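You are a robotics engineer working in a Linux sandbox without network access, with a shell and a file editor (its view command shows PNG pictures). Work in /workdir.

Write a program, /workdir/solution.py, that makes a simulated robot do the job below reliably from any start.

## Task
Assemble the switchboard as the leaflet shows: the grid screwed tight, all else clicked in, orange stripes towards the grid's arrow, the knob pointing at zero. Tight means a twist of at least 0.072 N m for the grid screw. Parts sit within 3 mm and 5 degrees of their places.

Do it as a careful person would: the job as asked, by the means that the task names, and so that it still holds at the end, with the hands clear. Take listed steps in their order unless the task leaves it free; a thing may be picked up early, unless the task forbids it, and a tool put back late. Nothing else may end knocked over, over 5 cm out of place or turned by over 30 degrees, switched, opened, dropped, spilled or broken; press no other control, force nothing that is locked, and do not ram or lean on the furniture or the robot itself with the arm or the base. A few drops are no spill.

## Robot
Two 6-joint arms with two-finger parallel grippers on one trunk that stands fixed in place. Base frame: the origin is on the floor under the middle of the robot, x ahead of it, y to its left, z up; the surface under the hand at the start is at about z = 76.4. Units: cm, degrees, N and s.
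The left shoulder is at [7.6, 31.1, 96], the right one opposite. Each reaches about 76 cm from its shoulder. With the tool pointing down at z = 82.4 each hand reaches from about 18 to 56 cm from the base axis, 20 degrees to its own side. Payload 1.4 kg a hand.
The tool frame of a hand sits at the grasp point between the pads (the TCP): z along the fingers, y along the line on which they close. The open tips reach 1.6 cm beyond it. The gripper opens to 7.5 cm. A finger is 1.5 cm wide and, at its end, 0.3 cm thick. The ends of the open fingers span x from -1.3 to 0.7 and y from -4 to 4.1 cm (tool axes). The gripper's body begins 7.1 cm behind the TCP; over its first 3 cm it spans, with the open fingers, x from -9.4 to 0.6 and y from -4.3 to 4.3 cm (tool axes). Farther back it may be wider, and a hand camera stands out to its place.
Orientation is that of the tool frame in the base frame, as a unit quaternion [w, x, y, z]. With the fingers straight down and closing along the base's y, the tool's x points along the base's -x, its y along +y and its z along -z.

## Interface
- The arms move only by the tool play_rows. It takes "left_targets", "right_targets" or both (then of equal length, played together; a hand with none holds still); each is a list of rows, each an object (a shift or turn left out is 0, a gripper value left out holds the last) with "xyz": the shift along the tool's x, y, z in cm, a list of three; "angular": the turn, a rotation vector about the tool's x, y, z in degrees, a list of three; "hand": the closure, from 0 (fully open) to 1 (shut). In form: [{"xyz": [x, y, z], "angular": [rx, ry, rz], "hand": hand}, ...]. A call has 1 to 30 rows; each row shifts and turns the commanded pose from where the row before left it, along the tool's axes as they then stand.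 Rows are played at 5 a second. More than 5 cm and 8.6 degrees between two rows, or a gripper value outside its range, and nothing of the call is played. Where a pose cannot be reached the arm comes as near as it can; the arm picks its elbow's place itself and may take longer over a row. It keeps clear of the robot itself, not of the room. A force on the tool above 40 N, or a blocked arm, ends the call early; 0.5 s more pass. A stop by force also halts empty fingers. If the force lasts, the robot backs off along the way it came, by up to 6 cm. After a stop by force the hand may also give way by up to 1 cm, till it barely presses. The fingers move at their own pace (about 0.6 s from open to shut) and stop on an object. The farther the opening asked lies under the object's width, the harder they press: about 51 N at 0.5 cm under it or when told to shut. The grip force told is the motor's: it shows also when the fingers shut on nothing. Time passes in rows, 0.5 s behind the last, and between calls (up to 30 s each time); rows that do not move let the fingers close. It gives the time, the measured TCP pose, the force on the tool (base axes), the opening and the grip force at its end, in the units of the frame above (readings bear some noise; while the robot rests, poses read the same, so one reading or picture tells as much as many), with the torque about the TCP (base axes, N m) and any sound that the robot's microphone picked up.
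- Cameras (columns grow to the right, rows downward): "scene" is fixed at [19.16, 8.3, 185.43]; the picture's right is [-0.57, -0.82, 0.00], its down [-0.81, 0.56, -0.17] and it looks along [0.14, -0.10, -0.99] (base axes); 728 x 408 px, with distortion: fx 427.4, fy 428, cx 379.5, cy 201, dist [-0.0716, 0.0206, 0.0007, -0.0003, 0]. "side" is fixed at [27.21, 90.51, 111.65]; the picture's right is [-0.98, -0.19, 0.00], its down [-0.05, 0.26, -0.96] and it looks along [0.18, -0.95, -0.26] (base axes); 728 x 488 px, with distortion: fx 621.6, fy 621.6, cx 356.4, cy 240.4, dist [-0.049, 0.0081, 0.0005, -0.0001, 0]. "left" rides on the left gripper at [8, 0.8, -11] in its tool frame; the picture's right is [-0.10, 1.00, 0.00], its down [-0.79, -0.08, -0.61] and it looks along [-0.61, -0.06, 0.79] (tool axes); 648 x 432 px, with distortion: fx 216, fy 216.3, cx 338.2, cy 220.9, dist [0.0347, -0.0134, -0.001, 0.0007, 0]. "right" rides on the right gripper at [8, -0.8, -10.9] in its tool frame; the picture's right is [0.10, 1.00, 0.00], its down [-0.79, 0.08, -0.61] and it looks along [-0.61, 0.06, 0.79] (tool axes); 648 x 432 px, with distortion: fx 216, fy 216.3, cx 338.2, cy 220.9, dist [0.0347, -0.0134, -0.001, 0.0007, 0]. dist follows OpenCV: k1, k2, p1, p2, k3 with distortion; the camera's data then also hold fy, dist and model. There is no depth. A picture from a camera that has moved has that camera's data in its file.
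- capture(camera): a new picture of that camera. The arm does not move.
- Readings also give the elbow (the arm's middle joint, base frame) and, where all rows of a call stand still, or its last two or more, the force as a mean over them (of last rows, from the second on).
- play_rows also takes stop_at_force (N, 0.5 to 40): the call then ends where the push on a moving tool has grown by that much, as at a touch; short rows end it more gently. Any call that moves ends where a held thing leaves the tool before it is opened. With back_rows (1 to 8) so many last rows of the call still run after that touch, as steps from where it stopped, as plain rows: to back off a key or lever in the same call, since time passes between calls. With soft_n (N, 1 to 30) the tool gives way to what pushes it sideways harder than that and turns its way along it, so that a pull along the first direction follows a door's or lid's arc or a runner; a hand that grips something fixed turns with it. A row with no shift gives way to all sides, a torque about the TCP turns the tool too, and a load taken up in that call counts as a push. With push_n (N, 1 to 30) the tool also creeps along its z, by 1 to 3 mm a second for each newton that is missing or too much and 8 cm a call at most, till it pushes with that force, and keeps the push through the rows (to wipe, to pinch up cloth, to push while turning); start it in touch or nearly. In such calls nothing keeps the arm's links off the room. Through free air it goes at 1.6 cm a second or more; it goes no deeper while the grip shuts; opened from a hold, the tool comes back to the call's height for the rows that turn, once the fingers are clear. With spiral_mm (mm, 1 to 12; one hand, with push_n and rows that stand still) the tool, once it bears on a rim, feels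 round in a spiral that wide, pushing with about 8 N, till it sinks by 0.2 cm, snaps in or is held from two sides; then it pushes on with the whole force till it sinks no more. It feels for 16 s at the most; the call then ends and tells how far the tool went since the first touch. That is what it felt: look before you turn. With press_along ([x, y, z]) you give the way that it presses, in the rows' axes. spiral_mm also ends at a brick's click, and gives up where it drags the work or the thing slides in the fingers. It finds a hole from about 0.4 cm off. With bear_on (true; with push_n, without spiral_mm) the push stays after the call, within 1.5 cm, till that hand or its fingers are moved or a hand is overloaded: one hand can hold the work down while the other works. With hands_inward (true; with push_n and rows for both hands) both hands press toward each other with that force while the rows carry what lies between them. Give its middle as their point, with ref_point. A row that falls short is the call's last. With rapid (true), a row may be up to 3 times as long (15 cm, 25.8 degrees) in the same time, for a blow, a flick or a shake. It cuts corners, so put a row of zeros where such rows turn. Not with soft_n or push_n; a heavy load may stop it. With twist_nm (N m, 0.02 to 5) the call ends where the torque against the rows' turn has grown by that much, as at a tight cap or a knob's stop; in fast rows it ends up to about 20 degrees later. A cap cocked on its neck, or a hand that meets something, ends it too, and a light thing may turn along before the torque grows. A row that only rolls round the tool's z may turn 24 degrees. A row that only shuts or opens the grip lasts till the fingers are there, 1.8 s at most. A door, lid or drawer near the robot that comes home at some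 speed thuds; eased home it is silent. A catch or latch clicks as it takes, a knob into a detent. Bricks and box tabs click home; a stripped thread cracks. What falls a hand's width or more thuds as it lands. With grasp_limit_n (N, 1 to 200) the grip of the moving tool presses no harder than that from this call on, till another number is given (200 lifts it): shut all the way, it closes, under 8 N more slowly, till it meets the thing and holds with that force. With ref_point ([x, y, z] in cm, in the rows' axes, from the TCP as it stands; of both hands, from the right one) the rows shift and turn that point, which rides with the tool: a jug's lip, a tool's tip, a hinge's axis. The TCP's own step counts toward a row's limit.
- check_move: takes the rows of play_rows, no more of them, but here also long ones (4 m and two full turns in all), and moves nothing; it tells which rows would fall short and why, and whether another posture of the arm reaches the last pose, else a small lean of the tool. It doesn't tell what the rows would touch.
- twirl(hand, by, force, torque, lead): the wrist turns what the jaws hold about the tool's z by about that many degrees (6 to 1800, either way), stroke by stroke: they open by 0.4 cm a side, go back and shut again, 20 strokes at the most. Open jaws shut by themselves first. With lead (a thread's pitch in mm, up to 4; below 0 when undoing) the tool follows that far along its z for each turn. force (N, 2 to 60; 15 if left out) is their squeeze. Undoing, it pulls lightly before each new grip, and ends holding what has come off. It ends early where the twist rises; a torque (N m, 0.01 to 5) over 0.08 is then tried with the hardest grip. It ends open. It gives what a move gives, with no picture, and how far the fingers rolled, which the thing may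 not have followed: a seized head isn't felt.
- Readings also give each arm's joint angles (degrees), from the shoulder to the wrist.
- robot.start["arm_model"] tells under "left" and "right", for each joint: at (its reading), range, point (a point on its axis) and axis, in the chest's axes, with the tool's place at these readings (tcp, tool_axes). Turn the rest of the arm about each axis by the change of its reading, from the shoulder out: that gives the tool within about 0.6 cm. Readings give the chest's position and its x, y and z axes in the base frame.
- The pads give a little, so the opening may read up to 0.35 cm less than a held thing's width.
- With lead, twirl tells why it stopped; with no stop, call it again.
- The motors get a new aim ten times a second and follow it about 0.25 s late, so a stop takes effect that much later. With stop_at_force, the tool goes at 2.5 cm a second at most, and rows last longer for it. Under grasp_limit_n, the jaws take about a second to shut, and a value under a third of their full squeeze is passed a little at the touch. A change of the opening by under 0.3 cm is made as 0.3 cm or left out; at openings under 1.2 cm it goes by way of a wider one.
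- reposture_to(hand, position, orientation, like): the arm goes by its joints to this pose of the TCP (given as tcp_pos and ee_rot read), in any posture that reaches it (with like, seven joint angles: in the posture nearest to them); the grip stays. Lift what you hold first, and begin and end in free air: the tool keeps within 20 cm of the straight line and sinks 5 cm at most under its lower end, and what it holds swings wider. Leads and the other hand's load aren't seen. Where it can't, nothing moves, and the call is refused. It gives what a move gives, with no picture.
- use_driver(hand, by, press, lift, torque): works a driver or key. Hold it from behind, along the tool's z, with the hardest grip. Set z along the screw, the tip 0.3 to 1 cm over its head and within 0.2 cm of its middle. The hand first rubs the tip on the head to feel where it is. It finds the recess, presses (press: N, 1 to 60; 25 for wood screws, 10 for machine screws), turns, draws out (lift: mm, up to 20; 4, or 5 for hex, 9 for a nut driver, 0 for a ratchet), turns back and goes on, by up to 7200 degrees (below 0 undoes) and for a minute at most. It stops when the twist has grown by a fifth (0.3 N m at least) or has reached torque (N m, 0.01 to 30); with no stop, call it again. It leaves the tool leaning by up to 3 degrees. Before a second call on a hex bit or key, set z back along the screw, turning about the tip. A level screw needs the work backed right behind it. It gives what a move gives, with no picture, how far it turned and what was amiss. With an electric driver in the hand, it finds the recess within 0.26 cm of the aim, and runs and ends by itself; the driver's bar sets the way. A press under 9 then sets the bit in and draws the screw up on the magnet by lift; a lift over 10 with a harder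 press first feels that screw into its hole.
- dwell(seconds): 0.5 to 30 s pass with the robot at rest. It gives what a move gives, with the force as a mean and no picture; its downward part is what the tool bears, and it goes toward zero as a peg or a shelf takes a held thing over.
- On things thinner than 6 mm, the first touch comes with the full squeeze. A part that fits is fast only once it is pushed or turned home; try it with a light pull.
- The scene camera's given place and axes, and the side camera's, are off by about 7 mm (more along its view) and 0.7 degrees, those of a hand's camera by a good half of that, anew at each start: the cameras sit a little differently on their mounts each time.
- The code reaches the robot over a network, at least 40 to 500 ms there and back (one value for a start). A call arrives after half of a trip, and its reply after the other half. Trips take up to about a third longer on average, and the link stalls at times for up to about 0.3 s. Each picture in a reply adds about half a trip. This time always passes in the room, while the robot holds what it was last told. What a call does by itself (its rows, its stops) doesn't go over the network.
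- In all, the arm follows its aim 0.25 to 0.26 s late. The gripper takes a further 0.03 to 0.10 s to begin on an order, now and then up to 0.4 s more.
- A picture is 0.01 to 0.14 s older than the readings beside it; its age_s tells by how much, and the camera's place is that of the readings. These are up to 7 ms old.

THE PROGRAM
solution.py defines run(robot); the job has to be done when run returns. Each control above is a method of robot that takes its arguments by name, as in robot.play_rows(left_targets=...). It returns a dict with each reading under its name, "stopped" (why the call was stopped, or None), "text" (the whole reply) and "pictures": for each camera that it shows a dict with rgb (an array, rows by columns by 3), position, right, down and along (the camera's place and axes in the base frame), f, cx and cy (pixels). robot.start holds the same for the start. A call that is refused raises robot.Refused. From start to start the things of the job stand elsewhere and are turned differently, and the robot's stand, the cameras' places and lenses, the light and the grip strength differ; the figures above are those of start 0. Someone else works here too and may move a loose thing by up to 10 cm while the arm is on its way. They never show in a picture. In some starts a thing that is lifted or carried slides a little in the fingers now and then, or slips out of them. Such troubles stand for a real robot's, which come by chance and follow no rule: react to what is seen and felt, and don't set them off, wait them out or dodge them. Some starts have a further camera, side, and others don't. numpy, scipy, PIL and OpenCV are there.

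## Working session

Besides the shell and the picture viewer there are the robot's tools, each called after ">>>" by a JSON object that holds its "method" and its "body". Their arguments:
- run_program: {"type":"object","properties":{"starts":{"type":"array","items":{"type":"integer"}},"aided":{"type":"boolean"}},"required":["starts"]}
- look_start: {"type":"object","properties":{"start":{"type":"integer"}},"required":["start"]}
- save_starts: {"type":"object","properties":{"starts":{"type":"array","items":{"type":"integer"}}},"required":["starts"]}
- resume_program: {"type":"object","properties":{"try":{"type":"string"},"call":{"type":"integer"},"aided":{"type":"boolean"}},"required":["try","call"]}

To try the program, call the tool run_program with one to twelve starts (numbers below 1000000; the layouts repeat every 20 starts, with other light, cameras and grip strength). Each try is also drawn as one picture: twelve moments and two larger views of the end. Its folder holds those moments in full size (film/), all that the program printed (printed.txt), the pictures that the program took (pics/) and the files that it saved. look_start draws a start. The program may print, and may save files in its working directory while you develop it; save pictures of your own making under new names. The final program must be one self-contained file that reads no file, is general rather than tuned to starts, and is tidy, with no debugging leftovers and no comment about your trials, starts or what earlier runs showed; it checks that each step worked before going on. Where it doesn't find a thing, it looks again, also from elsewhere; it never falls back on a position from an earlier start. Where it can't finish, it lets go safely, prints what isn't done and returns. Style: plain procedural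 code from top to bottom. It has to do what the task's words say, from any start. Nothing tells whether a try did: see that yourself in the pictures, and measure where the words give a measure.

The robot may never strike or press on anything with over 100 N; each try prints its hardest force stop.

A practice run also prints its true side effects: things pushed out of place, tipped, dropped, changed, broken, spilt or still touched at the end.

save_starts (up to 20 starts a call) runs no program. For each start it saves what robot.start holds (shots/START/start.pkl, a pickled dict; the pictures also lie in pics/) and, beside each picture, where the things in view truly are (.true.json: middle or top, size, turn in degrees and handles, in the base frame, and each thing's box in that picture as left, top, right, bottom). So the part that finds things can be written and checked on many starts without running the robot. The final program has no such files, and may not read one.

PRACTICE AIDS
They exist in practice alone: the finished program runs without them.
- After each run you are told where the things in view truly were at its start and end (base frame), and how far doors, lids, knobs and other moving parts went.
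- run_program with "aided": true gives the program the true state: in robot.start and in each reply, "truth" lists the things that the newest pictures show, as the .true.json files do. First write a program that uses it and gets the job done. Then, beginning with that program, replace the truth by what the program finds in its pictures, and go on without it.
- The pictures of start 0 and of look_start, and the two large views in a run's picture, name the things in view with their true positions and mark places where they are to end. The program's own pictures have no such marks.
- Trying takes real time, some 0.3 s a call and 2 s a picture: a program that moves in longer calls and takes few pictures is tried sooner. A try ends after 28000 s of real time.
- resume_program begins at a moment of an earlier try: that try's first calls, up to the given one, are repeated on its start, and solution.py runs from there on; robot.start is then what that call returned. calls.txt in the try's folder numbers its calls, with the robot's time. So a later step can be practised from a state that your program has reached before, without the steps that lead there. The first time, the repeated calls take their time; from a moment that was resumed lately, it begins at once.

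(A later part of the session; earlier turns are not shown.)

```bash
cd /workdir; cat src/g_ways.py
```

```text
# ---------------------------------------------------------------- finding free ways for a hand

def lattice(*axes):
    return np.array(list(itertools.product(*axes)), float)


def along_edges(pieces, spacing):
    points = [np.linspace(a, b, 2 + int(norm(b - a) / spacing)) for part in pieces for a, b in part.edges]
    return np.unique(np.vstack(points).round(2), axis=0)


FINGER_POINTS = np.vstack([[point for point in along_edges(FINGERS[0].pieces[:1], 0.7) if point[2] <= 1],
                           [point for point in along_edges(FINGERS[0].pieces[:1], 0.28) if point[2] > 1],
                           along_edges(FINGERS[0].pieces[1:], 2.0)])
PALM_POINTS = np.vstack([lattice(np.linspace(-9.6, 1, 7), np.linspace(-5, 5, 7), [-6.2]),
                         lattice((-9.6, -4.3, 1), (-5, 0, 5), [-10]), lattice((-8, -1), (-3.5, 3.5), (-14, -19))])
CAMERA_POINTS = lattice((-1.6, 0, 1.6), (-1.6, 0, 1.6), (0.2, -3.2))
HEADROOM = Record(shape=SHAPES["table"], pose=flat(0, 0, BOARD_Z + 4.7))


def obstacles(*but):
    return scenery(but + tuple(hand.held for hand in world.hands))


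def gaps(points, bodies, most=4.0):
    """Each point's distance from the nearest body, up to a limit."""
    result = np.full(len(points), most)
    low, high = points.min(0) - most, points.max(0) + most
    for body in bodies:
        shape, middle = body.shape, middle_of(body)
        if norm(middle - np.clip(middle, low, high)) > shape.radius:
            continue
        local = (points - body.pose[:3, 3]) @ body.pose[:3, :3]
        near = np.flatnonzero(np.maximum(shape.low - local, local - shape.high).max(1) < result)
        if len(near):
            heights = shape.planes[:, :3] @ local[near].T.astype(np.float32) + shape.planes[:, 3:]
            result[near] = np.minimum(result[near], np.maximum.reduceat(heights, shape.first).min(0))
    return result


def hand_points(hand, opening):
    """Points all over the hand, and the berth that each wants: it grows away from the fingertips."""
    finger = FINGER_POINTS + (0, opening / 2, 0)
    points = np.vstack([finger, finger * (1, -1, 1), PALM_POINTS, carry(hand.mount, CAMERA_POINTS)])
    return points, 0.055 * norm(points[:, [0, 2]] - (0, 1.6), axis=1) - 0.03


def clearance(hand, tools, opening, bodies, load=None, most=1.5):
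    """For each tool pose, the least gap between the hand with its load and the bodies, less the berth."""
    points, berth = hand_points(hand, opening)
    if load is not None:
        carried = carry(load.grip, along_edges(load.shape.pieces, 2.5)[::1 + len(load.shape.pieces) // 4])
        points, berth = np.vstack([points, carried]), np.r_[berth, np.zeros(len(carried))]
    least = []
    for batch in np.array_split(tools, 1 + len(tools) // 200):
        placed = points @ np.swapaxes(batch[:, :3, :3], 1, 2) + batch[:, None, :3, 3]
        least.append((gaps(placed.reshape(-1, 3), bodies, most).reshape(len(batch), -1) - berth).min(1))
    return np.concatenate(least)


def lifted_joints(hand, tool, height):
    """The joints with the tool about that much higher; it moves in or out where the arm cannot go straight up."""
    inward = unit((hand.shoulder[:3, 3] - tool[:3, 3]) * (1, 1, 0))
    shifts = [height * (share * UP + back * inward) for share in (1, 0.7, 0.4, 0) for back in (0, 0.3, 0.6, -0.3)]
    joints = joints_for(hand, poses(tool[:3, 3] + shifts[:-3], tool[:3, :3]))
    return joints[np.argmax(joint_room(joints) > min(2.5, joint_room(joints[-1]) - 0.1))]


def sweep(start, end):
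    """Joints along the even way from one posture to another, spaced so that each step makes one row."""
    fine = np.linspace(start, end, 80)
    tools = arm_pose(fine)
    cosine = (np.einsum("nij,nij->n", tools[1:, :3, :3], tools[:-1, :3, :3]) - 1) / 2
    rows = np.r_[0, np.cumsum(np.maximum(norm(np.diff(tools[:, :3, 3], axis=0), axis=1) / 4.4,
                                         np.degrees(np.arccos(np.clip(cosine, -1, 1))) / 8.2) + 1e-9)]
    return start + np.outer(np.interp(np.linspace(0, rows[-1], int(rows[-1]) + 2), rows, np.linspace(0, 1, 80)), end - start)


def route(hand, goal, opening):
    """Rows that rise as far as needed, cross over and come down at the goal. Long ways pass over everything."""
    ends, bodies = (tool_of(hand), goal), obstacles()
    bodies += [HEADROOM] * int(norm(ends[0][:2, 3] - goal[:2, 3]) > 10)
    width = hand.width if opening is None else max(opening, hand.width)

    def room(joints):
        return clearance(hand, true_pose(hand, np.array(joints)), width, bodies, hand.held, 4.0)

    steps = [[lifted_joints(hand, end, height) for height in (0, 1.5, 3, 5, 7, 10, 14)] for end in ends]
    steps = [joints[np.argmax(np.minimum(room(joints), 1.2)):] for joints in steps]
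    for extra in range(5):
        way = sweep(*(joints[min(extra, len(joints) - 1)] for joints in steps))
        from_ends = np.minimum(np.arange(len(way)), np.arange(len(way))[::-1])
        if (room(way) > np.minimum(1.1 + 0.5 * from_ends, 2.4)).all():
            break
    rise = between(ends[0], true_pose(hand, way[0]), 2.5) if norm(way[0] - hand.joints) > 0.5 else []
    fall = between(true_pose(hand, way[-1]), goal, 2.0)
    rows = rows_through(hand, np.vstack([joints_for(hand, rise + [true_pose(hand, way[0])])[:-1], way[1:],
                                         joints_for(hand, fall)]))
    # The forearm sinks after its motor with a delay, so a way that bends the elbow ends with a pause.
    rows += [{} for _ in range(min(int((joints_for(hand, goal)[2] - way[:, 2].min()) / 7), 5))]
    if opening is not None:
        rows[min(len(rise), len(rows) - 1)]["hand"] = closure(opening)
    return rows


def travel(hand, goal, opening=None):
    """Take the hand to a pose, with the other one out of the way; tells whether it got there with its load."""
    if hand.parked:
        hand.parked = False
        for other in world.hands:
            if other is not hand and not other.parked:
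                park(other)
    for _ in range(3):
        done = play(hand, route(hand, goal, opening))
        if let_fall(hand):
            return False
        if done and norm(tool_of(hand)[:3, 3] - goal[:3, 3]) < 1.5:
            return True
    return False


def let_fall(hand):
    """Tells whether the hand has just lost its load, which then counts as lost below the hand."""
    part = hand.held
    if part is None or hand.width > 0.5 * hand.held_width:
        return False
    set_holder(part, None)
    part.pose, part.lost = shifted(part.pose, (BOARD_Z + 1 - middle_of(part)[2]) * UP), True
    return True


def park(hand):
    """Out of the other hand's way, and out of the scene camera's."""
    side = np.sign(hand.shoulder[1, 3])
    hand.parked = False
    travel(hand, pointing((26, 37 * side, 99), 15 * side, 10))
    hand.parked = True


def viewpoint(hand, point, distance, earlier=(), scales=(1, 1.25)):
    """A tool pose from which the camera sees the point past the fingers: steeply, unlike the earlier sight lines,
    and not far from where the hand is; from farther off if need be. Returns its cost and the pose."""
    yaw, pitch, lean, ahead, scale = lattice(range(-180, 180, 20), range(-30, 60, 12), (-20, 0, 20), (0, 14, 28), scales).T
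    axes, mount = pointing((0, 0, 0), yaw, pitch, lean)[:, :3, :3], mount_of(hand)
    rays = np.einsum("nij,nj->ni", axes, turns(1, -ahead)[:, :, 2])
    eyes = point - distance * scale[:, None] * rays
    tools = poses(eyes - axes @ mount[:3, 3], axes)
    joints = joints_for(hand, tools)
    cost = ((np.degrees(np.arccos(np.clip(-rays[:, 2], -1, 1))) / 28) ** 2 + 3 * (scale - 1) + (ahead == 0) * 0.2
            + np.abs(joints - hand.joints).max(1) / 110 + np.where(joint_room(joints) > 4, 0, np.inf))
    for line in earlier:
        cost += np.interp(np.degrees(np.arccos(np.clip(rays @ line, -1, 1))), (0, 15, 38), (4.5, 1.5, 0))
    order, bodies = np.argsort(cost)[:np.isfinite(cost).sum()], obstacles()
    for first in range(0, min(len(order), 600), 30):
        some = order[first:first + 30]
        for index in some[clearance(hand, tools[some], FULL_OPENING, bodies, hand.held, 3.0) > 1.3]:
            depth, which, _, _ = cast(bodies, eyes[index], rays[index][None])
            if depth[0] > distance * scale[index] - 0.6 or norm(middle_of(bodies[which[0]]) - point) < 1.5:
                return cost[index], tools[index]
    return viewpoint(hand, point, distance, earlier, (1.45, 1.7)) if scales[0] == 1 else (np.inf, None)
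```

```bash
cd /workdir; grep -n "^c6[0-4][0-9] " runs/049_start50/log.txt | cut -c1-220 | sed -n 1,60p; sed -n 625,645p runs/049_start50/calls.txt | cut -c1-200
```

```text
625 1127.7 s play_rows
626 1129.0 s play_rows
627 1130.3 s play_rows
628 1131.5 s play_rows
629 1132.8 s play_rows
630 1134.0 s play_rows
631 1135.9 s play_rows
632 1137.0 s play_rows
633 1138.5 s play_rows
634 1142.0 s play_rows
635 1142.1 s capture
636 1144.4 s play_rows
637 1144.6 s capture
638 1150.9 s play_rows
639 1156.6 s play_rows
640 1159.1 s play_rows
641 1161.6 s play_rows
642 1168.3 s play_rows
643 1171.4 s play_rows
644 1171.5 s capture
645 1173.7 s play_rows
```

```bash
cd /workdir; cat src/j_plan.py
```

```text
# ---------------------------------------------------------------- choosing how to take a part and where to put it

# The turns that make the fingers close along a part's x, y or z.
ALONG_X, ALONG_Y, ALONG_Z, AGAINST_Z = (0, 0, 90), (0, 0, 0), (90, 0, 0), (-90, 0, 0)

# A pinch: that turn, the point between the pads, the width there, a cost, and whether the part can go home held so.
PINCHES = dict(
    grid=[(ALONG_X, (0, y, 1.0), 1.3, abs(y) / 7, True) for y in (-3.5, 0, 3.5)]
    + [(ALONG_Y, (x, 0, 0.26), 2.8, 1.5, True) for x in (-3.7, 3.7)],
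    plate=[(ALONG_X, (0, y, 2.27), 1.4, abs(y) / 7, True) for y in (-4, 0, 4)]
    + [(ALONG_Y, (x, y, 1.4), 3.2, 2, False) for x in (-4, 4) for y in (-8.15, 8.15)],
    knob=[(ALONG_Y, (0, 0, 0.85), 2.7, 0, True)],
    screw=[(ALONG_Y, (0, 0, 1.5), 0.8, 0, True), (ALONG_Y, (0, 0, 0.45), 0.35, 1, False)],
    **{kind: [(ALONG_X, (0, 0, 2.05), 4.6, 0, True), (ALONG_Y, (0, 0, 2.05), 2 * SHAPES[kind].high[1], 0.7, False)]
       + [(way, (0, 0, 1.55), 3.1, 1.2, False) for way in (ALONG_Z, AGAINST_Z) if kind in ("fuse", "indicator")]
       for kind in sum(LOOKALIKES, ())})

# Where on the pads that point may lie (the tool's x and z), and a cost.
CONTACTS = ((0.1, 1.08, 0), (-0.3, 1.08, 0.05), (0.15, 1.35, 0.2), (0.4, 1.22, 0.15), (-0.6, 0.98, 0.15),
            (0.33, 1.42, 0.4), (0.52, 1.42, 0.5), (-0.33, 1.4, 0.5))
ROUND, EITHER_WAY = ("screw", "knob"), ("screw", "fuse", "indicator")
STAGING_COST, BENCH = 2.5, np.array([40.0, 0.0, 0.0])


def screw_lean(tool):
    """The corner of a leaning fingertip may meet the grid before the screw meets its thread. Returns the turn by
    which the screw had better go in aslant, and a cost."""
    leans = poses(np.zeros(3), turns(1, np.arange(-8, 9, 2)))
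    corners = (leans @ tool)[:, 2] @ np.array([(-0.85, 0, 1.62, 1), (0.7, 0, 1.62, 1)]).T
    costs = 13 * np.maximum(0.92 - corners.min(1), 0) + 0.06 * np.abs(np.arange(-8, 9, 2))
    return leans[costs.argmin()], costs.min()


@functools.lru_cache(None)
def grips_of(kind):
    """All tool poses in a part's frame, but for turns that leave the part's shape as it is."""
    grips, body = [], Record(shape=SHAPES[kind], pose=np.eye(4))
    for way, centre, width, cost, final in PINCHES[kind]:
        pitch, contact = lattice(range(-180, 180, 4 if kind == "screw" else 6), range(len(CONTACTS))).T
        x, z, more = np.array(CONTACTS)[contact.astype(int)].T
        tools = pose(centre, turn(way)) @ pointing((0, 0, 0), 0, pitch) @ poses(-np.c_[x, 0 * x, z], np.eye(3))
        free = clearance(world.hands[0], tools, width + 0.5, [body]) > 0.07
        for k, tool in enumerate(tools):
            lean, homing = screw_lean(tool) if kind == "screw" else (np.eye(4), 0)
            grips.append(Record(tool=tool, centre=np.array(centre, float), way=way, width=width, lean=lean,
                                cost=cost + more[k] if free[k] else np.inf,
                                homing=homing if final and free[k] and abs(pitch[k]) < 55 else np.inf))
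    return grips


def ease(hand, tools, floor, height_at, least_room=3):
    """A cost for each tool pose; it is infinite where the arm cannot get there or the hand plainly meets something."""
    points, berth = hand_points(hand, 1.5)
    outer, bulk = ConvexHull(points).vertices, np.vstack([PALM_POINTS[::3], carry(hand.mount, CAMERA_POINTS)])
    cost, some = np.full(tools.shape[:-2], np.inf), tools[..., 2, 2] < -0.5
    lowest = (tools[some][:, 2] @ np.c_[points[outer], np.ones(len(outer))].T - berth[outer]).min(1)
    some[some] = lowest > np.broadcast_to(floor, cost.shape)[some]
    tools = tools[some]
    room, tilt = joint_room(joints_for(hand, tools)), np.degrees(np.arccos(np.clip(-tools[:, 2, 2], -1, 1)))
    placed = bulk @ np.swapaxes(tools[:, :3, :3], 1, 2) + tools[:, None, :3, 3]
    fits = (room > least_room) & (placed[..., 2] > height_at(placed) + 0.6).all(1)
    cost[some] = np.where(fits, 6 / (np.abs(room) + 3) + 0.35 * (tilt / 45) ** 2, np.inf)
    return cost


def seat_costs(hand, part, tools, grips, height_at):
    """For each turn of the part and each grip: the cost of putting it home. A steep tool and camera are best,
    and for pressing a wrist that stands over the part."""
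    cost = ease(hand, tools, BOARD_Z + 2, height_at, 4) + [grip.homing for grip in grips]
    sight = -tools[..., 2, :3] @ unit((0, 0, 1.2) - hand.mount[:3, 3])
    tilt, slant = (np.degrees(np.arccos(np.clip(cosine, -1, 1))) for cosine in (-tools[..., 2, 2], sight))
    cost += (np.maximum(tilt - 20, 0) / 16) ** 2 + 0.6 * (slant / 45) ** 2
    levers = wrist_levers(joints_for(hand, tools[np.isfinite(cost)])) * (0, 0, 0, 1, 1.3, 1) * (part.kind != "screw")
    cost[np.isfinite(cost)] += np.clip((norm(levers, axis=1) - 3.5) / 2.5, 0, 2.2) ** 2
    widths = np.broadcast_to([grip.width for grip in grips], cost.shape)
    for width in np.unique(widths[np.isfinite(cost)]):
        for opening in (width - 0.2, loose_opening(width)):
            some = np.isfinite(cost) & (widths == width)
            if some.any():
                cost[some] += np.where(clearance(hand, tools[some], opening, obstacles(part)) > 0.03, 0, np.inf)
    return cost


def loose_opening(width):
    return max(width + 0.55, 2.2)


def free_places(part, seat, height_at):
    """A few level places with room round them, handy for both arms, where the part can be set down: x, y, z, cost."""
    half, ways = part.shape.high[:2], circle(0, 0, 1, 32)
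    extent = 1 / np.abs(ways @ seat[:2, :2] / half).max(1) if part.shape.radius > 6 else np.full(32, norm(half))
    places = lattice(np.arange(20 + extent[0], 58, 1.5), np.arange(-42, 43, 1.5))
    level, margins = height_at(places), np.arange(-extent.max(), 12, 0.7)
    rings = np.maximum(extent + margins[:, None], 0)[..., None] * ways
    rises = height_at(places[:, None, None] + rings) - level[:, None, None]
    uneven, crowded = (np.abs(rises) > 0.1).mean(2), (rises > 1.2).mean(2)
    cost = (6 * uneven[:, margins < 3.5].mean(1) + 4 * crowded.mean(1) + 0.8 * (level < BOARD_Z - 0.1)
            + norm(places - seat[:2, 3], axis=1) / 40 + (np.maximum(norm(places - (6, 0), axis=1) - 30, 0) / 25) ** 2
            + (places[:, 1] / 35) ** 2 + np.maximum(28 - places[:, 0], 0) / 4
            + 3 * (norm(places - middle_of(part)[:2], axis=1) < 5) * (part.kind == "screw"))
    cost[uneven[:, margins < 1.3].any(1) | (level > BOARD_Z + 0.1)] = np.inf
    chosen = []
    while len(chosen) < 8 and np.isfinite(cost.min()):
        chosen.append(np.r_[places[cost.argmin()], level[cost.argmin()], cost.min()])
        cost[norm(places - chosen[-1][:2], axis=1) < 8] = np.inf
    return np.reshape(chosen, (-1, 4))


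def stages_of(part, seat, places, way):
    """Ways to set the part down when it is pinched this way: the poses in which it is let go, slightly tipped
    perhaps, and those in which it comes to rest. A large part stays square to its seat."""
    shape = part.shape
    rests = (78, -78) if part.kind == "screw" else (0,) if shape.radius > 6 else (0, 90, -90, 180)
    tips = (0, 20, -20, 42, -42) if part.kind == "screw" else (0,) if shape.radius > 6 else (0, 8, -8, 16, -16)
    headings = yaw_of(seat) + way[2] + np.arange(0, 360, 180 if shape.radius > 6 else 24)
    place, heading, rest = lattice(range(len(places)), headings, rests).T
    place = places[place.astype(int)]

    def frames(angles):
        axes = turns(2, heading) @ turns(1, angles) @ turn(way).T
        lowest = (axes[:, 2] @ (shape.corners - shape.middle).T).min(1)
        return poses(place[:, :3] - np.outer(lowest, UP) - axes @ shape.middle, axes)

    return Record(rest=frames(rest), release=np.array([frames(rest + tip * np.sign(rest + 0.1)) for tip in tips]),
                  floor=place[:, 2], cost=0.4 * place[:, 3] + np.abs(tips)[:, None] / max(max(tips), 1))


def onward_costs(stages, grips, seats, seat, height_at):
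    """For each turn of the part: what it would cost to get it home from each stage, or a guess where it can't be."""
    useful = np.flatnonzero(np.isfinite(seats).any((0, 1)))
    tilt = np.degrees(np.arccos(np.clip(stages.rest[:, 2, 2], -1, 1)))
    best = np.tile(9 + tilt / 22 + norm(stages.rest[:, :2, 3] - seat[:2, 3], axis=1) / 12, (seats.shape[1], 1))
    for (index, hand), half in itertools.product(enumerate(world.hands), (0, 1)) if len(useful) else ():
        tools = stages.rest[:, None] @ (flat(0, 0, 0, 180 * half) @ np.array([grips[g].tool for g in useful]))
        picks = ease(hand, tools, stages.floor[:, None] + 0.03, height_at, 6) + [grips[g].cost for g in useful]
        turned = np.roll(seats[index], half * seats.shape[1] // 2, axis=0)[:, useful]
        best = np.minimum(best, (picks + turned[:, None]).min(2))
    return best


def way_out(hand, tool, opening, bodies, ways, margin=0.03):
    """The first of the shifts by which the open hand can come to the tool pose and leave it."""
    for way in ways:
        tools = poses(tool[:3, 3] + np.vstack([np.outer((0, 0.15, 0.4, 0.7, 1), way), way + UP]), tool[:3, :3])
        if (joint_room(joints_for(hand, tools[:-1])) > 1).all() and (clearance(hand, tools, opening, bodies) > margin).all():
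            return way
    return None


def approach_of(hand, part, tool, width, margin):
    """The opening with which to come to the part, and the shift that leads away from it; None if there is no room."""
    others, back = obstacles(part), -tool[:3, 2]
    sideways, corners = unit(np.cross(tool[:3, 1], UP)), carry(part.pose, part.shape.corners)
    sideways *= np.sign(sideways[0])
    ways = [3.5 * UP, 3.5 * back, 2 * UP + 2 * unit(back * (1, 1, 0)), 4 * sideways + 1.5 * UP, 5.5 * sideways + 0.1 * UP]
    least = min(0.9, gaps(corners, [SHELF]).min() - 0.12)
    ways = [way for way in ways if min(gaps(corners + shift, [SHELF]).min() for shift in (way / 3, way, way + 3 * UP)) > least]
    if clearance(hand, tool[None], width, others)[0] > margin:
        for opening in np.minimum(width + np.array([1.6, 0.9, 2.6]), FULL_OPENING):
            way = way_out(hand, tool, opening, others + [part], ways, margin)
            if way is not None:
                return opening, way
    return None


def best_stage(plan, part, stages, spin, turned, height_at):
    """Adds to the plan where to set the part down, should it not go home at once; returns the cost from there on."""
    plan.release = None
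    if stages is not None:
        tools = stages.release @ inv(plan.hold @ turned)
        costs = STAGING_COST + stages.cost + stages.onward[spin] + ease(plan.hand, tools, stages.floor + 0.03, height_at)
        for at in zip(*np.unravel_index(np.argsort(costs, axis=None)[:6], costs.shape)):
            if costs[at] < np.inf and way_out(plan.hand, tools[at], plan.width + 1.2, obstacles(part), [3.5 * UP]) is not None:
                plan.release, plan.rest = tools[at], stages.rest[at[1]] @ inv(turned)
                plan.floor = stages.floor[at[1]]
                return costs[at]
    return np.inf


def plan_move(part, seat, unease=0.0, haste=0.0, margin=0.03):
    """The best way to move the part: home if that goes well, else to a place where it lies better.

    Unease adds chance to the costs, so that what has failed is not simply done again, and haste adds to the cost
    of setting the part down. The margin that the hand keeps from other things shrinks where there is no other way."""
    grips, spins = grips_of(part.kind), np.arange(0, 360, 15 if part.kind in ROUND else 180)
    turned = poses(np.zeros(3), turns(2, spins))
    held, leant = np.array([(grip.tool, grip.lean @ grip.tool) for grip in grips]).swapaxes(0, 1)
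    heights, wide_heights = relief(obstacles(part), BENCH, 60, 0.6), relief(obstacles(part), BENCH, 60, 1.0, 5)
    seats = np.array([seat_costs(hand, part, (seat @ turned)[:, None] @ leant, grips, heights) for hand in world.hands])
    seat_spin = np.indices(seats.shape)[1]
    if part.kind in EITHER_WAY:
        seat_spin[:], seats[:] = seats.argmin(1)[:, None], seats.min(1)[:, None]
    places = free_places(part, seat, heights)
    stages = {way: stages_of(part, seat, places, way) for way in {grip.way for grip in grips} if len(places)}
    for each in stages.values():
        each.onward = onward_costs(each, grips, seats, seat, wide_heights) + 0.7 * haste
    least = STAGING_COST + min((each.onward.min() + each.cost.min() for each in stages.values()), default=np.inf)

    # A lying screw that is out of reach for a square pinch is fetched askew; the fingers turn it as they close.
    # Pinched nearly end to end it may turn either way, so it is then taken by its middle.
    askew = range(-110, 115, 5) if part.kind == "screw" and abs(part.pose[2, 2]) < 0.96 else (0,)
    random, offers = np.random.default_rng(int(100 * unease)), []
    floor = min(carry(part.pose, part.shape.corners)[:, 2].min(), BOARD_Z) - 0.9 * (part.kind != "screw")
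    for (index, hand), skew in itertools.product(enumerate(world.hands), askew):
        pivot = carry(part.pose, grips[0].centre)
        inward = np.clip((abs(skew) - 45) / 25, 0, 1) * (middle_of(part) - pivot)[:2]
        frames = nudged(part.pose, np.r_[inward, 0, 0, 0, skew], pivot) @ turned
        level = np.argsort(np.abs(frames[:, 2, 1]))[:2 if skew else None]
        tools = frames[level, None] @ held
        chance = random.random((len(level), len(grips) // len(CONTACTS))).repeat(len(CONTACTS), 1)
        picks = (ease(hand, tools, floor, heights, 1.5) + [np.inf if skew and grip.width < 0.5 else grip.cost for grip in grips]
                 + np.sqrt(abs(skew)) / 2 + 0.2 * hand.parked + unease * chance
                 + 4 * np.abs(tools[..., 2, 1]) + 25 * tools[..., 2, 1] ** 2 * (len(askew) > 1))
        direct = seats[index, level] + (np.inf if skew else 0)
        offers += [(picks[s, g] + min(direct[s, g], least), picks[s, g], direct[s, g], index, level[s], g, tools[s, g])
                   for s, g in np.argwhere(np.isfinite(picks))]
    best = Record(cost=np.inf)
    for bound, pick, direct, index, s, g, tool in sorted(offers, key=lambda offer: offer[0])[:4000]:
        if bound > best.cost - 0.1:
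            break
        hand, grip = world.hands[index], grips[g]
        plan = Record(hand=hand, grip=inv(part.pose) @ tool, hold=inv(turned[s] @ grip.tool), width=grip.width,
                      centre=carry(turned[s], grip.centre), spin=turned[seat_spin[index, s, g]] @ grip.lean @ inv(turned[s]))
        staged = best_stage(plan, part, stages.get(grip.way), s, turned[s], wide_heights)
        plan.cost, plan.home = pick + min(direct, staged), direct <= staged
        approach = approach_of(hand, part, tool, grip.width, margin) if plan.cost < best.cost else None
        if approach is not None:
            best, (plan.opening, plan.away) = plan, approach
    if np.isfinite(best.cost):
        return best
    return plan_move(part, seat, unease, haste, margin - 0.1) if margin > -0.15 else None
```

```bash
cd /workdir; cat src/d_arms.py src/f_moves.py
```

```text
# ---------------------------------------------------------------- the arms' geometry
# Joints: swivel, shoulder, elbow, wrist pitch, wrist lean and roll, all in degrees.

SHOULDER_OUT, UPPER_ARM, FOREARM, ELBOW_KINK, WRIST = 2.0, 26.4, 25.24, 13.75, 7.39
WRIST_TO_TCP = np.array([4.4, 0.0, 16.64])
JOINT_LIMITS = np.array([[-148, -88, 2, -88, -88, -118], [173, 118, 175, 88, 88, 118]], float)
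DOWN = np.diag([-1.0, 1.0, -1.0])

# What the motors cannot tell: joint offsets, the arm's footing, sag, a rest that changes as the arm moves,
# and how the camera sits on the hand.
ERROR_MEAN = np.r_[0, 0.7, 0.6, 0, 0, 0, 0, 0, 0.2, 0, -1.0, 0, 0.25, -0.1, 0.05, 0.7, -0.6, np.zeros(12)]
ERROR_DOUBT = np.r_[0.7, 0.5, 0.6, 2.2, 1.8, 3.0, 0.9, 0.6, 0.3, 0.25, 0.3, 0.4, 0.3, 0.3, 0.3, 0.3, 0.4,
                    0.06, 0.07, 0.04, 0.13, 0.13, 0.13, np.zeros(6)]
REST, MOUNT = slice(17, 23), slice(23, 29)


def turns(axis, angles):
    """Rotation matrices about one of the three axes."""
    angles = np.radians(angles)
    result = np.zeros(np.shape(angles) + (3, 3))
    a, b = (axis + 1) % 3, (axis + 2) % 3
    result[..., axis, axis] = 1
    result[..., a, a] = result[..., b, b] = np.cos(angles)
    result[..., b, a], result[..., a, b] = np.sin(angles), -np.sin(angles)
    return result


def poses(places, axes):
    result = np.zeros(np.broadcast_shapes(np.shape(places)[:-1], np.shape(axes)[:-2]) + (4, 4))
    result[..., :3, :3], result[..., :3, 3], result[..., 3, 3] = axes, places, 1
    return result


def pointing(place, yaw=0.0, pitch=0.0, lean=0.0):
    """A tool pose with the fingers down, its camera behind them as seen along yaw, tipped forward by pitch."""
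    return poses(place, turns(2, yaw) @ turns(1, -np.asarray(pitch)) @ turns(0, lean) @ DOWN)


def link_angles(joints):
    return np.cumsum(joints[..., 1:4], -1) - (0, ELBOW_KINK, 0)


def arm_links(joints):
    """The elbow and the two wrist joints, from the shoulder."""
    angles, lengths = np.radians(link_angles(joints)), (UPPER_ARM, FOREARM, WRIST)
    out, up = SHOULDER_OUT + np.cumsum(np.sin(angles) * lengths, -1), np.cumsum(np.cos(angles) * lengths, -1)
    swivel = np.radians(joints[..., :1])
    return np.stack([out * np.cos(swivel), out * np.sin(swivel), up], -1)


def arm_pose(joints):
    axes = (turns(2, joints[..., 0]) @ turns(1, link_angles(joints)[..., 2]) @ turns(0, joints[..., 4])
            @ turns(2, joints[..., 5]))
    return poses(arm_links(joints)[..., 2, :] + axes @ WRIST_TO_TCP, axes)


def arm_joints(tools):
    """The joints for tool poses given from the shoulder; where the arm is too short, the elbow reads below 14."""
    wrist = tools[..., :3, 3] - tools[..., :3, :3] @ WRIST_TO_TCP
    swivel = np.degrees(np.arctan2(wrist[..., 1], wrist[..., 0]))
    axes = turns(2, -swivel) @ tools[..., :3, :3]
    slope = np.arctan2(axes[..., 0, 2], axes[..., 2, 2]) % (2 * np.pi)
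    out = norm(wrist[..., :2], axis=-1) - SHOULDER_OUT - WRIST * np.sin(slope)
    up = wrist[..., 2] - WRIST * np.cos(slope)
    bend = np.arccos(np.clip((out ** 2 + up ** 2 - UPPER_ARM ** 2 - FOREARM ** 2) / (2 * UPPER_ARM * FOREARM), -1, 1))
    shoulder = np.degrees(np.arctan2(out, up) - np.arctan2(FOREARM * np.sin(bend), UPPER_ARM + FOREARM * np.cos(bend)))
    elbow = np.degrees(bend) + ELBOW_KINK
    return np.stack([swivel, shoulder, elbow, np.degrees(slope) - shoulder - elbow,
                     -np.degrees(np.arcsin(np.clip(axes[..., 1, 2], -1, 1))),
                     np.degrees(np.arctan2(axes[..., 1, 0], axes[..., 1, 1]))], -1)


def joint_room(joints):
    """Degrees left to the nearest joint limit, or to the stretched elbow."""
    room = np.minimum(joints - JOINT_LIMITS[0], JOINT_LIMITS[1] - joints).min(-1)
    return np.minimum(room, (joints[..., 2] - ELBOW_KINK - 14) / 2)


def wrist_levers(joints):
    """For each joint of the wrist: the lever (cm) by which a push from below on the fingertips turns it."""
    steps = 0.01 * np.diag((0, 0, 0, 1, 1, 1))
    heights = [arm_pose(joints[..., None, :] + sign * steps)[..., 2, :] @ (0, 0, 1.3, 1) for sign in (1, -1)]
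    return np.degrees(heights[0] - heights[1]) / 0.02


def joint_errors(error, joints):
    upper, fore, wrist = np.moveaxis(np.sin(np.radians(link_angles(joints))), -1, 0)
    a, b, c, d, e = error[12:17]
    sag = [0 * upper, a * (upper - 0.7) + b * (fore - 0.9), c * (fore - 0.9), d * wrist,
           e * np.sin(np.radians(joints[..., 4])), 0 * upper]
    return error[:6] + np.stack(sag, -1)


def true_pose(hand, joints, error=None):
    """Where the tool truly is when the motors read these joints."""
    error = hand.error if error is None else error
    tool = nudged(hand.shoulder, error[6:12]) @ arm_pose(joints + joint_errors(error, joints))
    return poses(tool[..., :3, 3] + error[17:20], turn(error[20:23]) @ tool[..., :3, :3])


def joints_for(hand, tools):
    """What the motors have to read for the tool to be truly at these poses."""
    error, tools = hand.error, np.asarray(tools)
    tools = poses(tools[..., :3, 3] - error[17:20], turn(-error[20:23]) @ tools[..., :3, :3])
    wanted = arm_joints(inv(nudged(hand.shoulder, error[6:12])) @ tools)
    joints = wanted - joint_errors(error, wanted - joint_errors(error, wanted - error[:6]))
    return np.where(wanted[..., 2:3] < ELBOW_KINK + 1, wanted, joints)


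def tool_of(hand):
    return true_pose(hand, hand.joints)


def mount_of(hand):
    return nudged(hand.mount, hand.error[MOUNT])


# ---------------------------------------------------------------- moving the arms

FULL_OPENING = 7.5


def note(reply):
    """Take over the readings of a reply."""
    world.reply = reply
    world.clicks += any(line.startswith("heard:") and ("snap" in line or "click" in line) for line in reply["text"].split("\n"))
    for hand in world.hands:
        hand.read = pose(reply[hand.name + "_tcp_pos"],
                         Rotation.from_quat(np.roll(reply[hand.name + "_ee_rot"], -1)).as_matrix())
        hand.width = reply[hand.name + "_width"]
        hand.force = np.array(reply.get(hand.name + "_mean force", reply[hand.name + "_ft_force"]), float)
        if hand.last_read is None or np.abs(hand.read - hand.last_read).max() > 0.025:
            hand.last_read = hand.read
            note_joints(hand, arm_joints(inv(hand.shoulder) @ shifted(hand.read, -hand.bias)))
    return reply


def meet_robot(robot):
    world.robot, start = robot, robot.start
    chest = pose(start["chest position"], np.transpose(start["chest axes"]))
    for name in ("left", "right"):
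        points = carry(chest, start["arm_model"][name]["point"])
        world.hands.append(Record(name=name, shoulder=flat(*points[0, :2], points[1, 2]), error=ERROR_MEAN.copy(),
                                  slot=new_slot(ERROR_DOUBT), joints=np.zeros(6), last_read=None, aim=None, held=None,
                                  sightings=[], bias=np.zeros(3), parked=True, calibrated=False))
    note(start)
    for hand in world.hands:
        hand.mount = inv(hand.read) @ make_view(start["pictures"][hand.name]).pose


def mean_pose(frames):
    return nudged(frames[0], np.median([twist_between(frames[0], frame) for frame in frames], axis=0))


def reckoned_mount(hand):
    """The camera's pose on the tool as the motors reckon it, and the constant shift that the tool's reading bears."""
    reads, cameras = np.swapaxes(hand.sightings, 0, 1)
    mount = mean_pose(inv(reads) @ cameras)
    slopes = np.dstack([reads[:, :3, :3], np.tile(np.eye(3), (len(reads), 1, 1))]).reshape(-1, 6)
    misses = (reads - cameras @ inv(mount))[:, :3, 3].ravel()
    shifts = np.linalg.solve(slopes.T @ slopes + np.diag(np.repeat((0, 0.15), 3)), slopes.T @ misses)
    return pose(-shifts[:3]) @ mount, shifts[3:]


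def take_view(hand):
    """A picture from the hand's camera. Its place is steadier than the tool's reading, so the joints follow it."""
    view = make_view(world.robot.capture(camera=hand.name)["pictures"][hand.name])
    hand.sightings.append((hand.read, view.pose))
    mount, hand.bias = reckoned_mount(hand)
    note_joints(hand, arm_joints(inv(hand.shoulder) @ view.pose @ inv(mount)))
    view.hand, view.width, view.pose = hand, hand.width, tool_of(hand) @ mount_of(hand)
    view.robot = robot_bodies(hand)
    return view


def between(start, end, step=4.5, swing=8.0):
    """Poses along the straight way from one pose to another, the first left out."""
    twist = twist_between(start, end)
    count = int(max(1, np.ceil(max(norm(twist[:3]) / step, norm(twist[3:]) / swing))))
    return [nudged(start, twist * (index + 1) / count) for index in range(count)]


def rows_along(frames):
    return [dict(xyz=step[:3, 3].tolist(), angular=turn_vector(step).tolist()) for step in inv(frames[:-1]) @ frames[1:]]


def rows_through(hand, joints):
    """Rows that lead through these postures. A small miss of the last aim is mostly chance, so only a share of it
    is made up for."""
    way = [hand.shoulder @ arm_pose(hand.joints)]
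    if hand.aim is not None:
        miss = twist_between(way[0], hand.aim)
        way = [nudged(way[0], miss * np.interp(norm(miss[:3]) + norm(miss[3:]) / 8, (0.2, 0.5), (0.55, 0)))]
    for frame in hand.shoulder @ arm_pose(np.array(joints)):
        way += between(way[-1], frame, 4.9, 8.5)
    hand.aim = way[-1]
    return rows_along(np.array(way))


def play(hand, rows, **options):
    """Plays rows; tells whether they all ran."""
    aim, hand.aim = hand.aim, None
    for first in range(0, len(rows), 30):
        try:
            reply = note(world.robot.play_rows(**{hand.name + "_targets": rows[first:first + 30]}, **options))
        except world.robot.Refused:
            return False
        if reply["stopped"] or "out of reach" in reply["text"]:
            world.stop = reply["text"]
            return False
    hand.aim = None if "push_n" in options else aim
    return True


def slide(hand, *tools, step=4.5, swing=8.0, **options):
    """Move the tool straight through these true poses, unless that would stretch the arm; tells whether it got there."""
    way = [tool_of(hand)]
    for tool in tools:
        way += between(way[-1], tool, step, swing)
    joints, world.stop = joints_for(hand, way[1:]), ""
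    if joint_room(joints[-1]) < min(-2, joint_room(hand.joints) - 0.5):
        return False
    return play(hand, rows_through(hand, joints), **options)


def settle(hand, tool, within=0.07, tries=4):
    """The joints' friction leaves the tool a little off its aim: close the gap. Tells whether nothing was in the way."""
    for _ in range(tries):
        miss = twist_between(tool_of(hand), tool)
        if norm(miss[:3] * (1, 1, 0.7)) < within and norm(miss[3:]) < 8 * within:
            break
        if not slide(hand, tool) or norm(hand.force) > 22:
            return False
    return True


def closure(opening):
    return float(np.clip(1 - opening / FULL_OPENING, 0, 1))


def set_opening(hand, opening, **options):
    play(hand, [dict(hand=closure(opening))], **options)


def calibrate_camera(hand):
    """Measure how the camera sits on the hand; tells whether enough of the fingers' outline showed."""
    views = []
    for opening in (3.0, 5.0, FULL_OPENING):
        set_opening(hand, opening)
        views.append(take_view(hand))
    hand.mount, world.doubt[hand.slot, hand.slot][MOUNT, MOUNT], share = fit_mount(reckoned_mount(hand)[0], views)
    return share > 0.55
```

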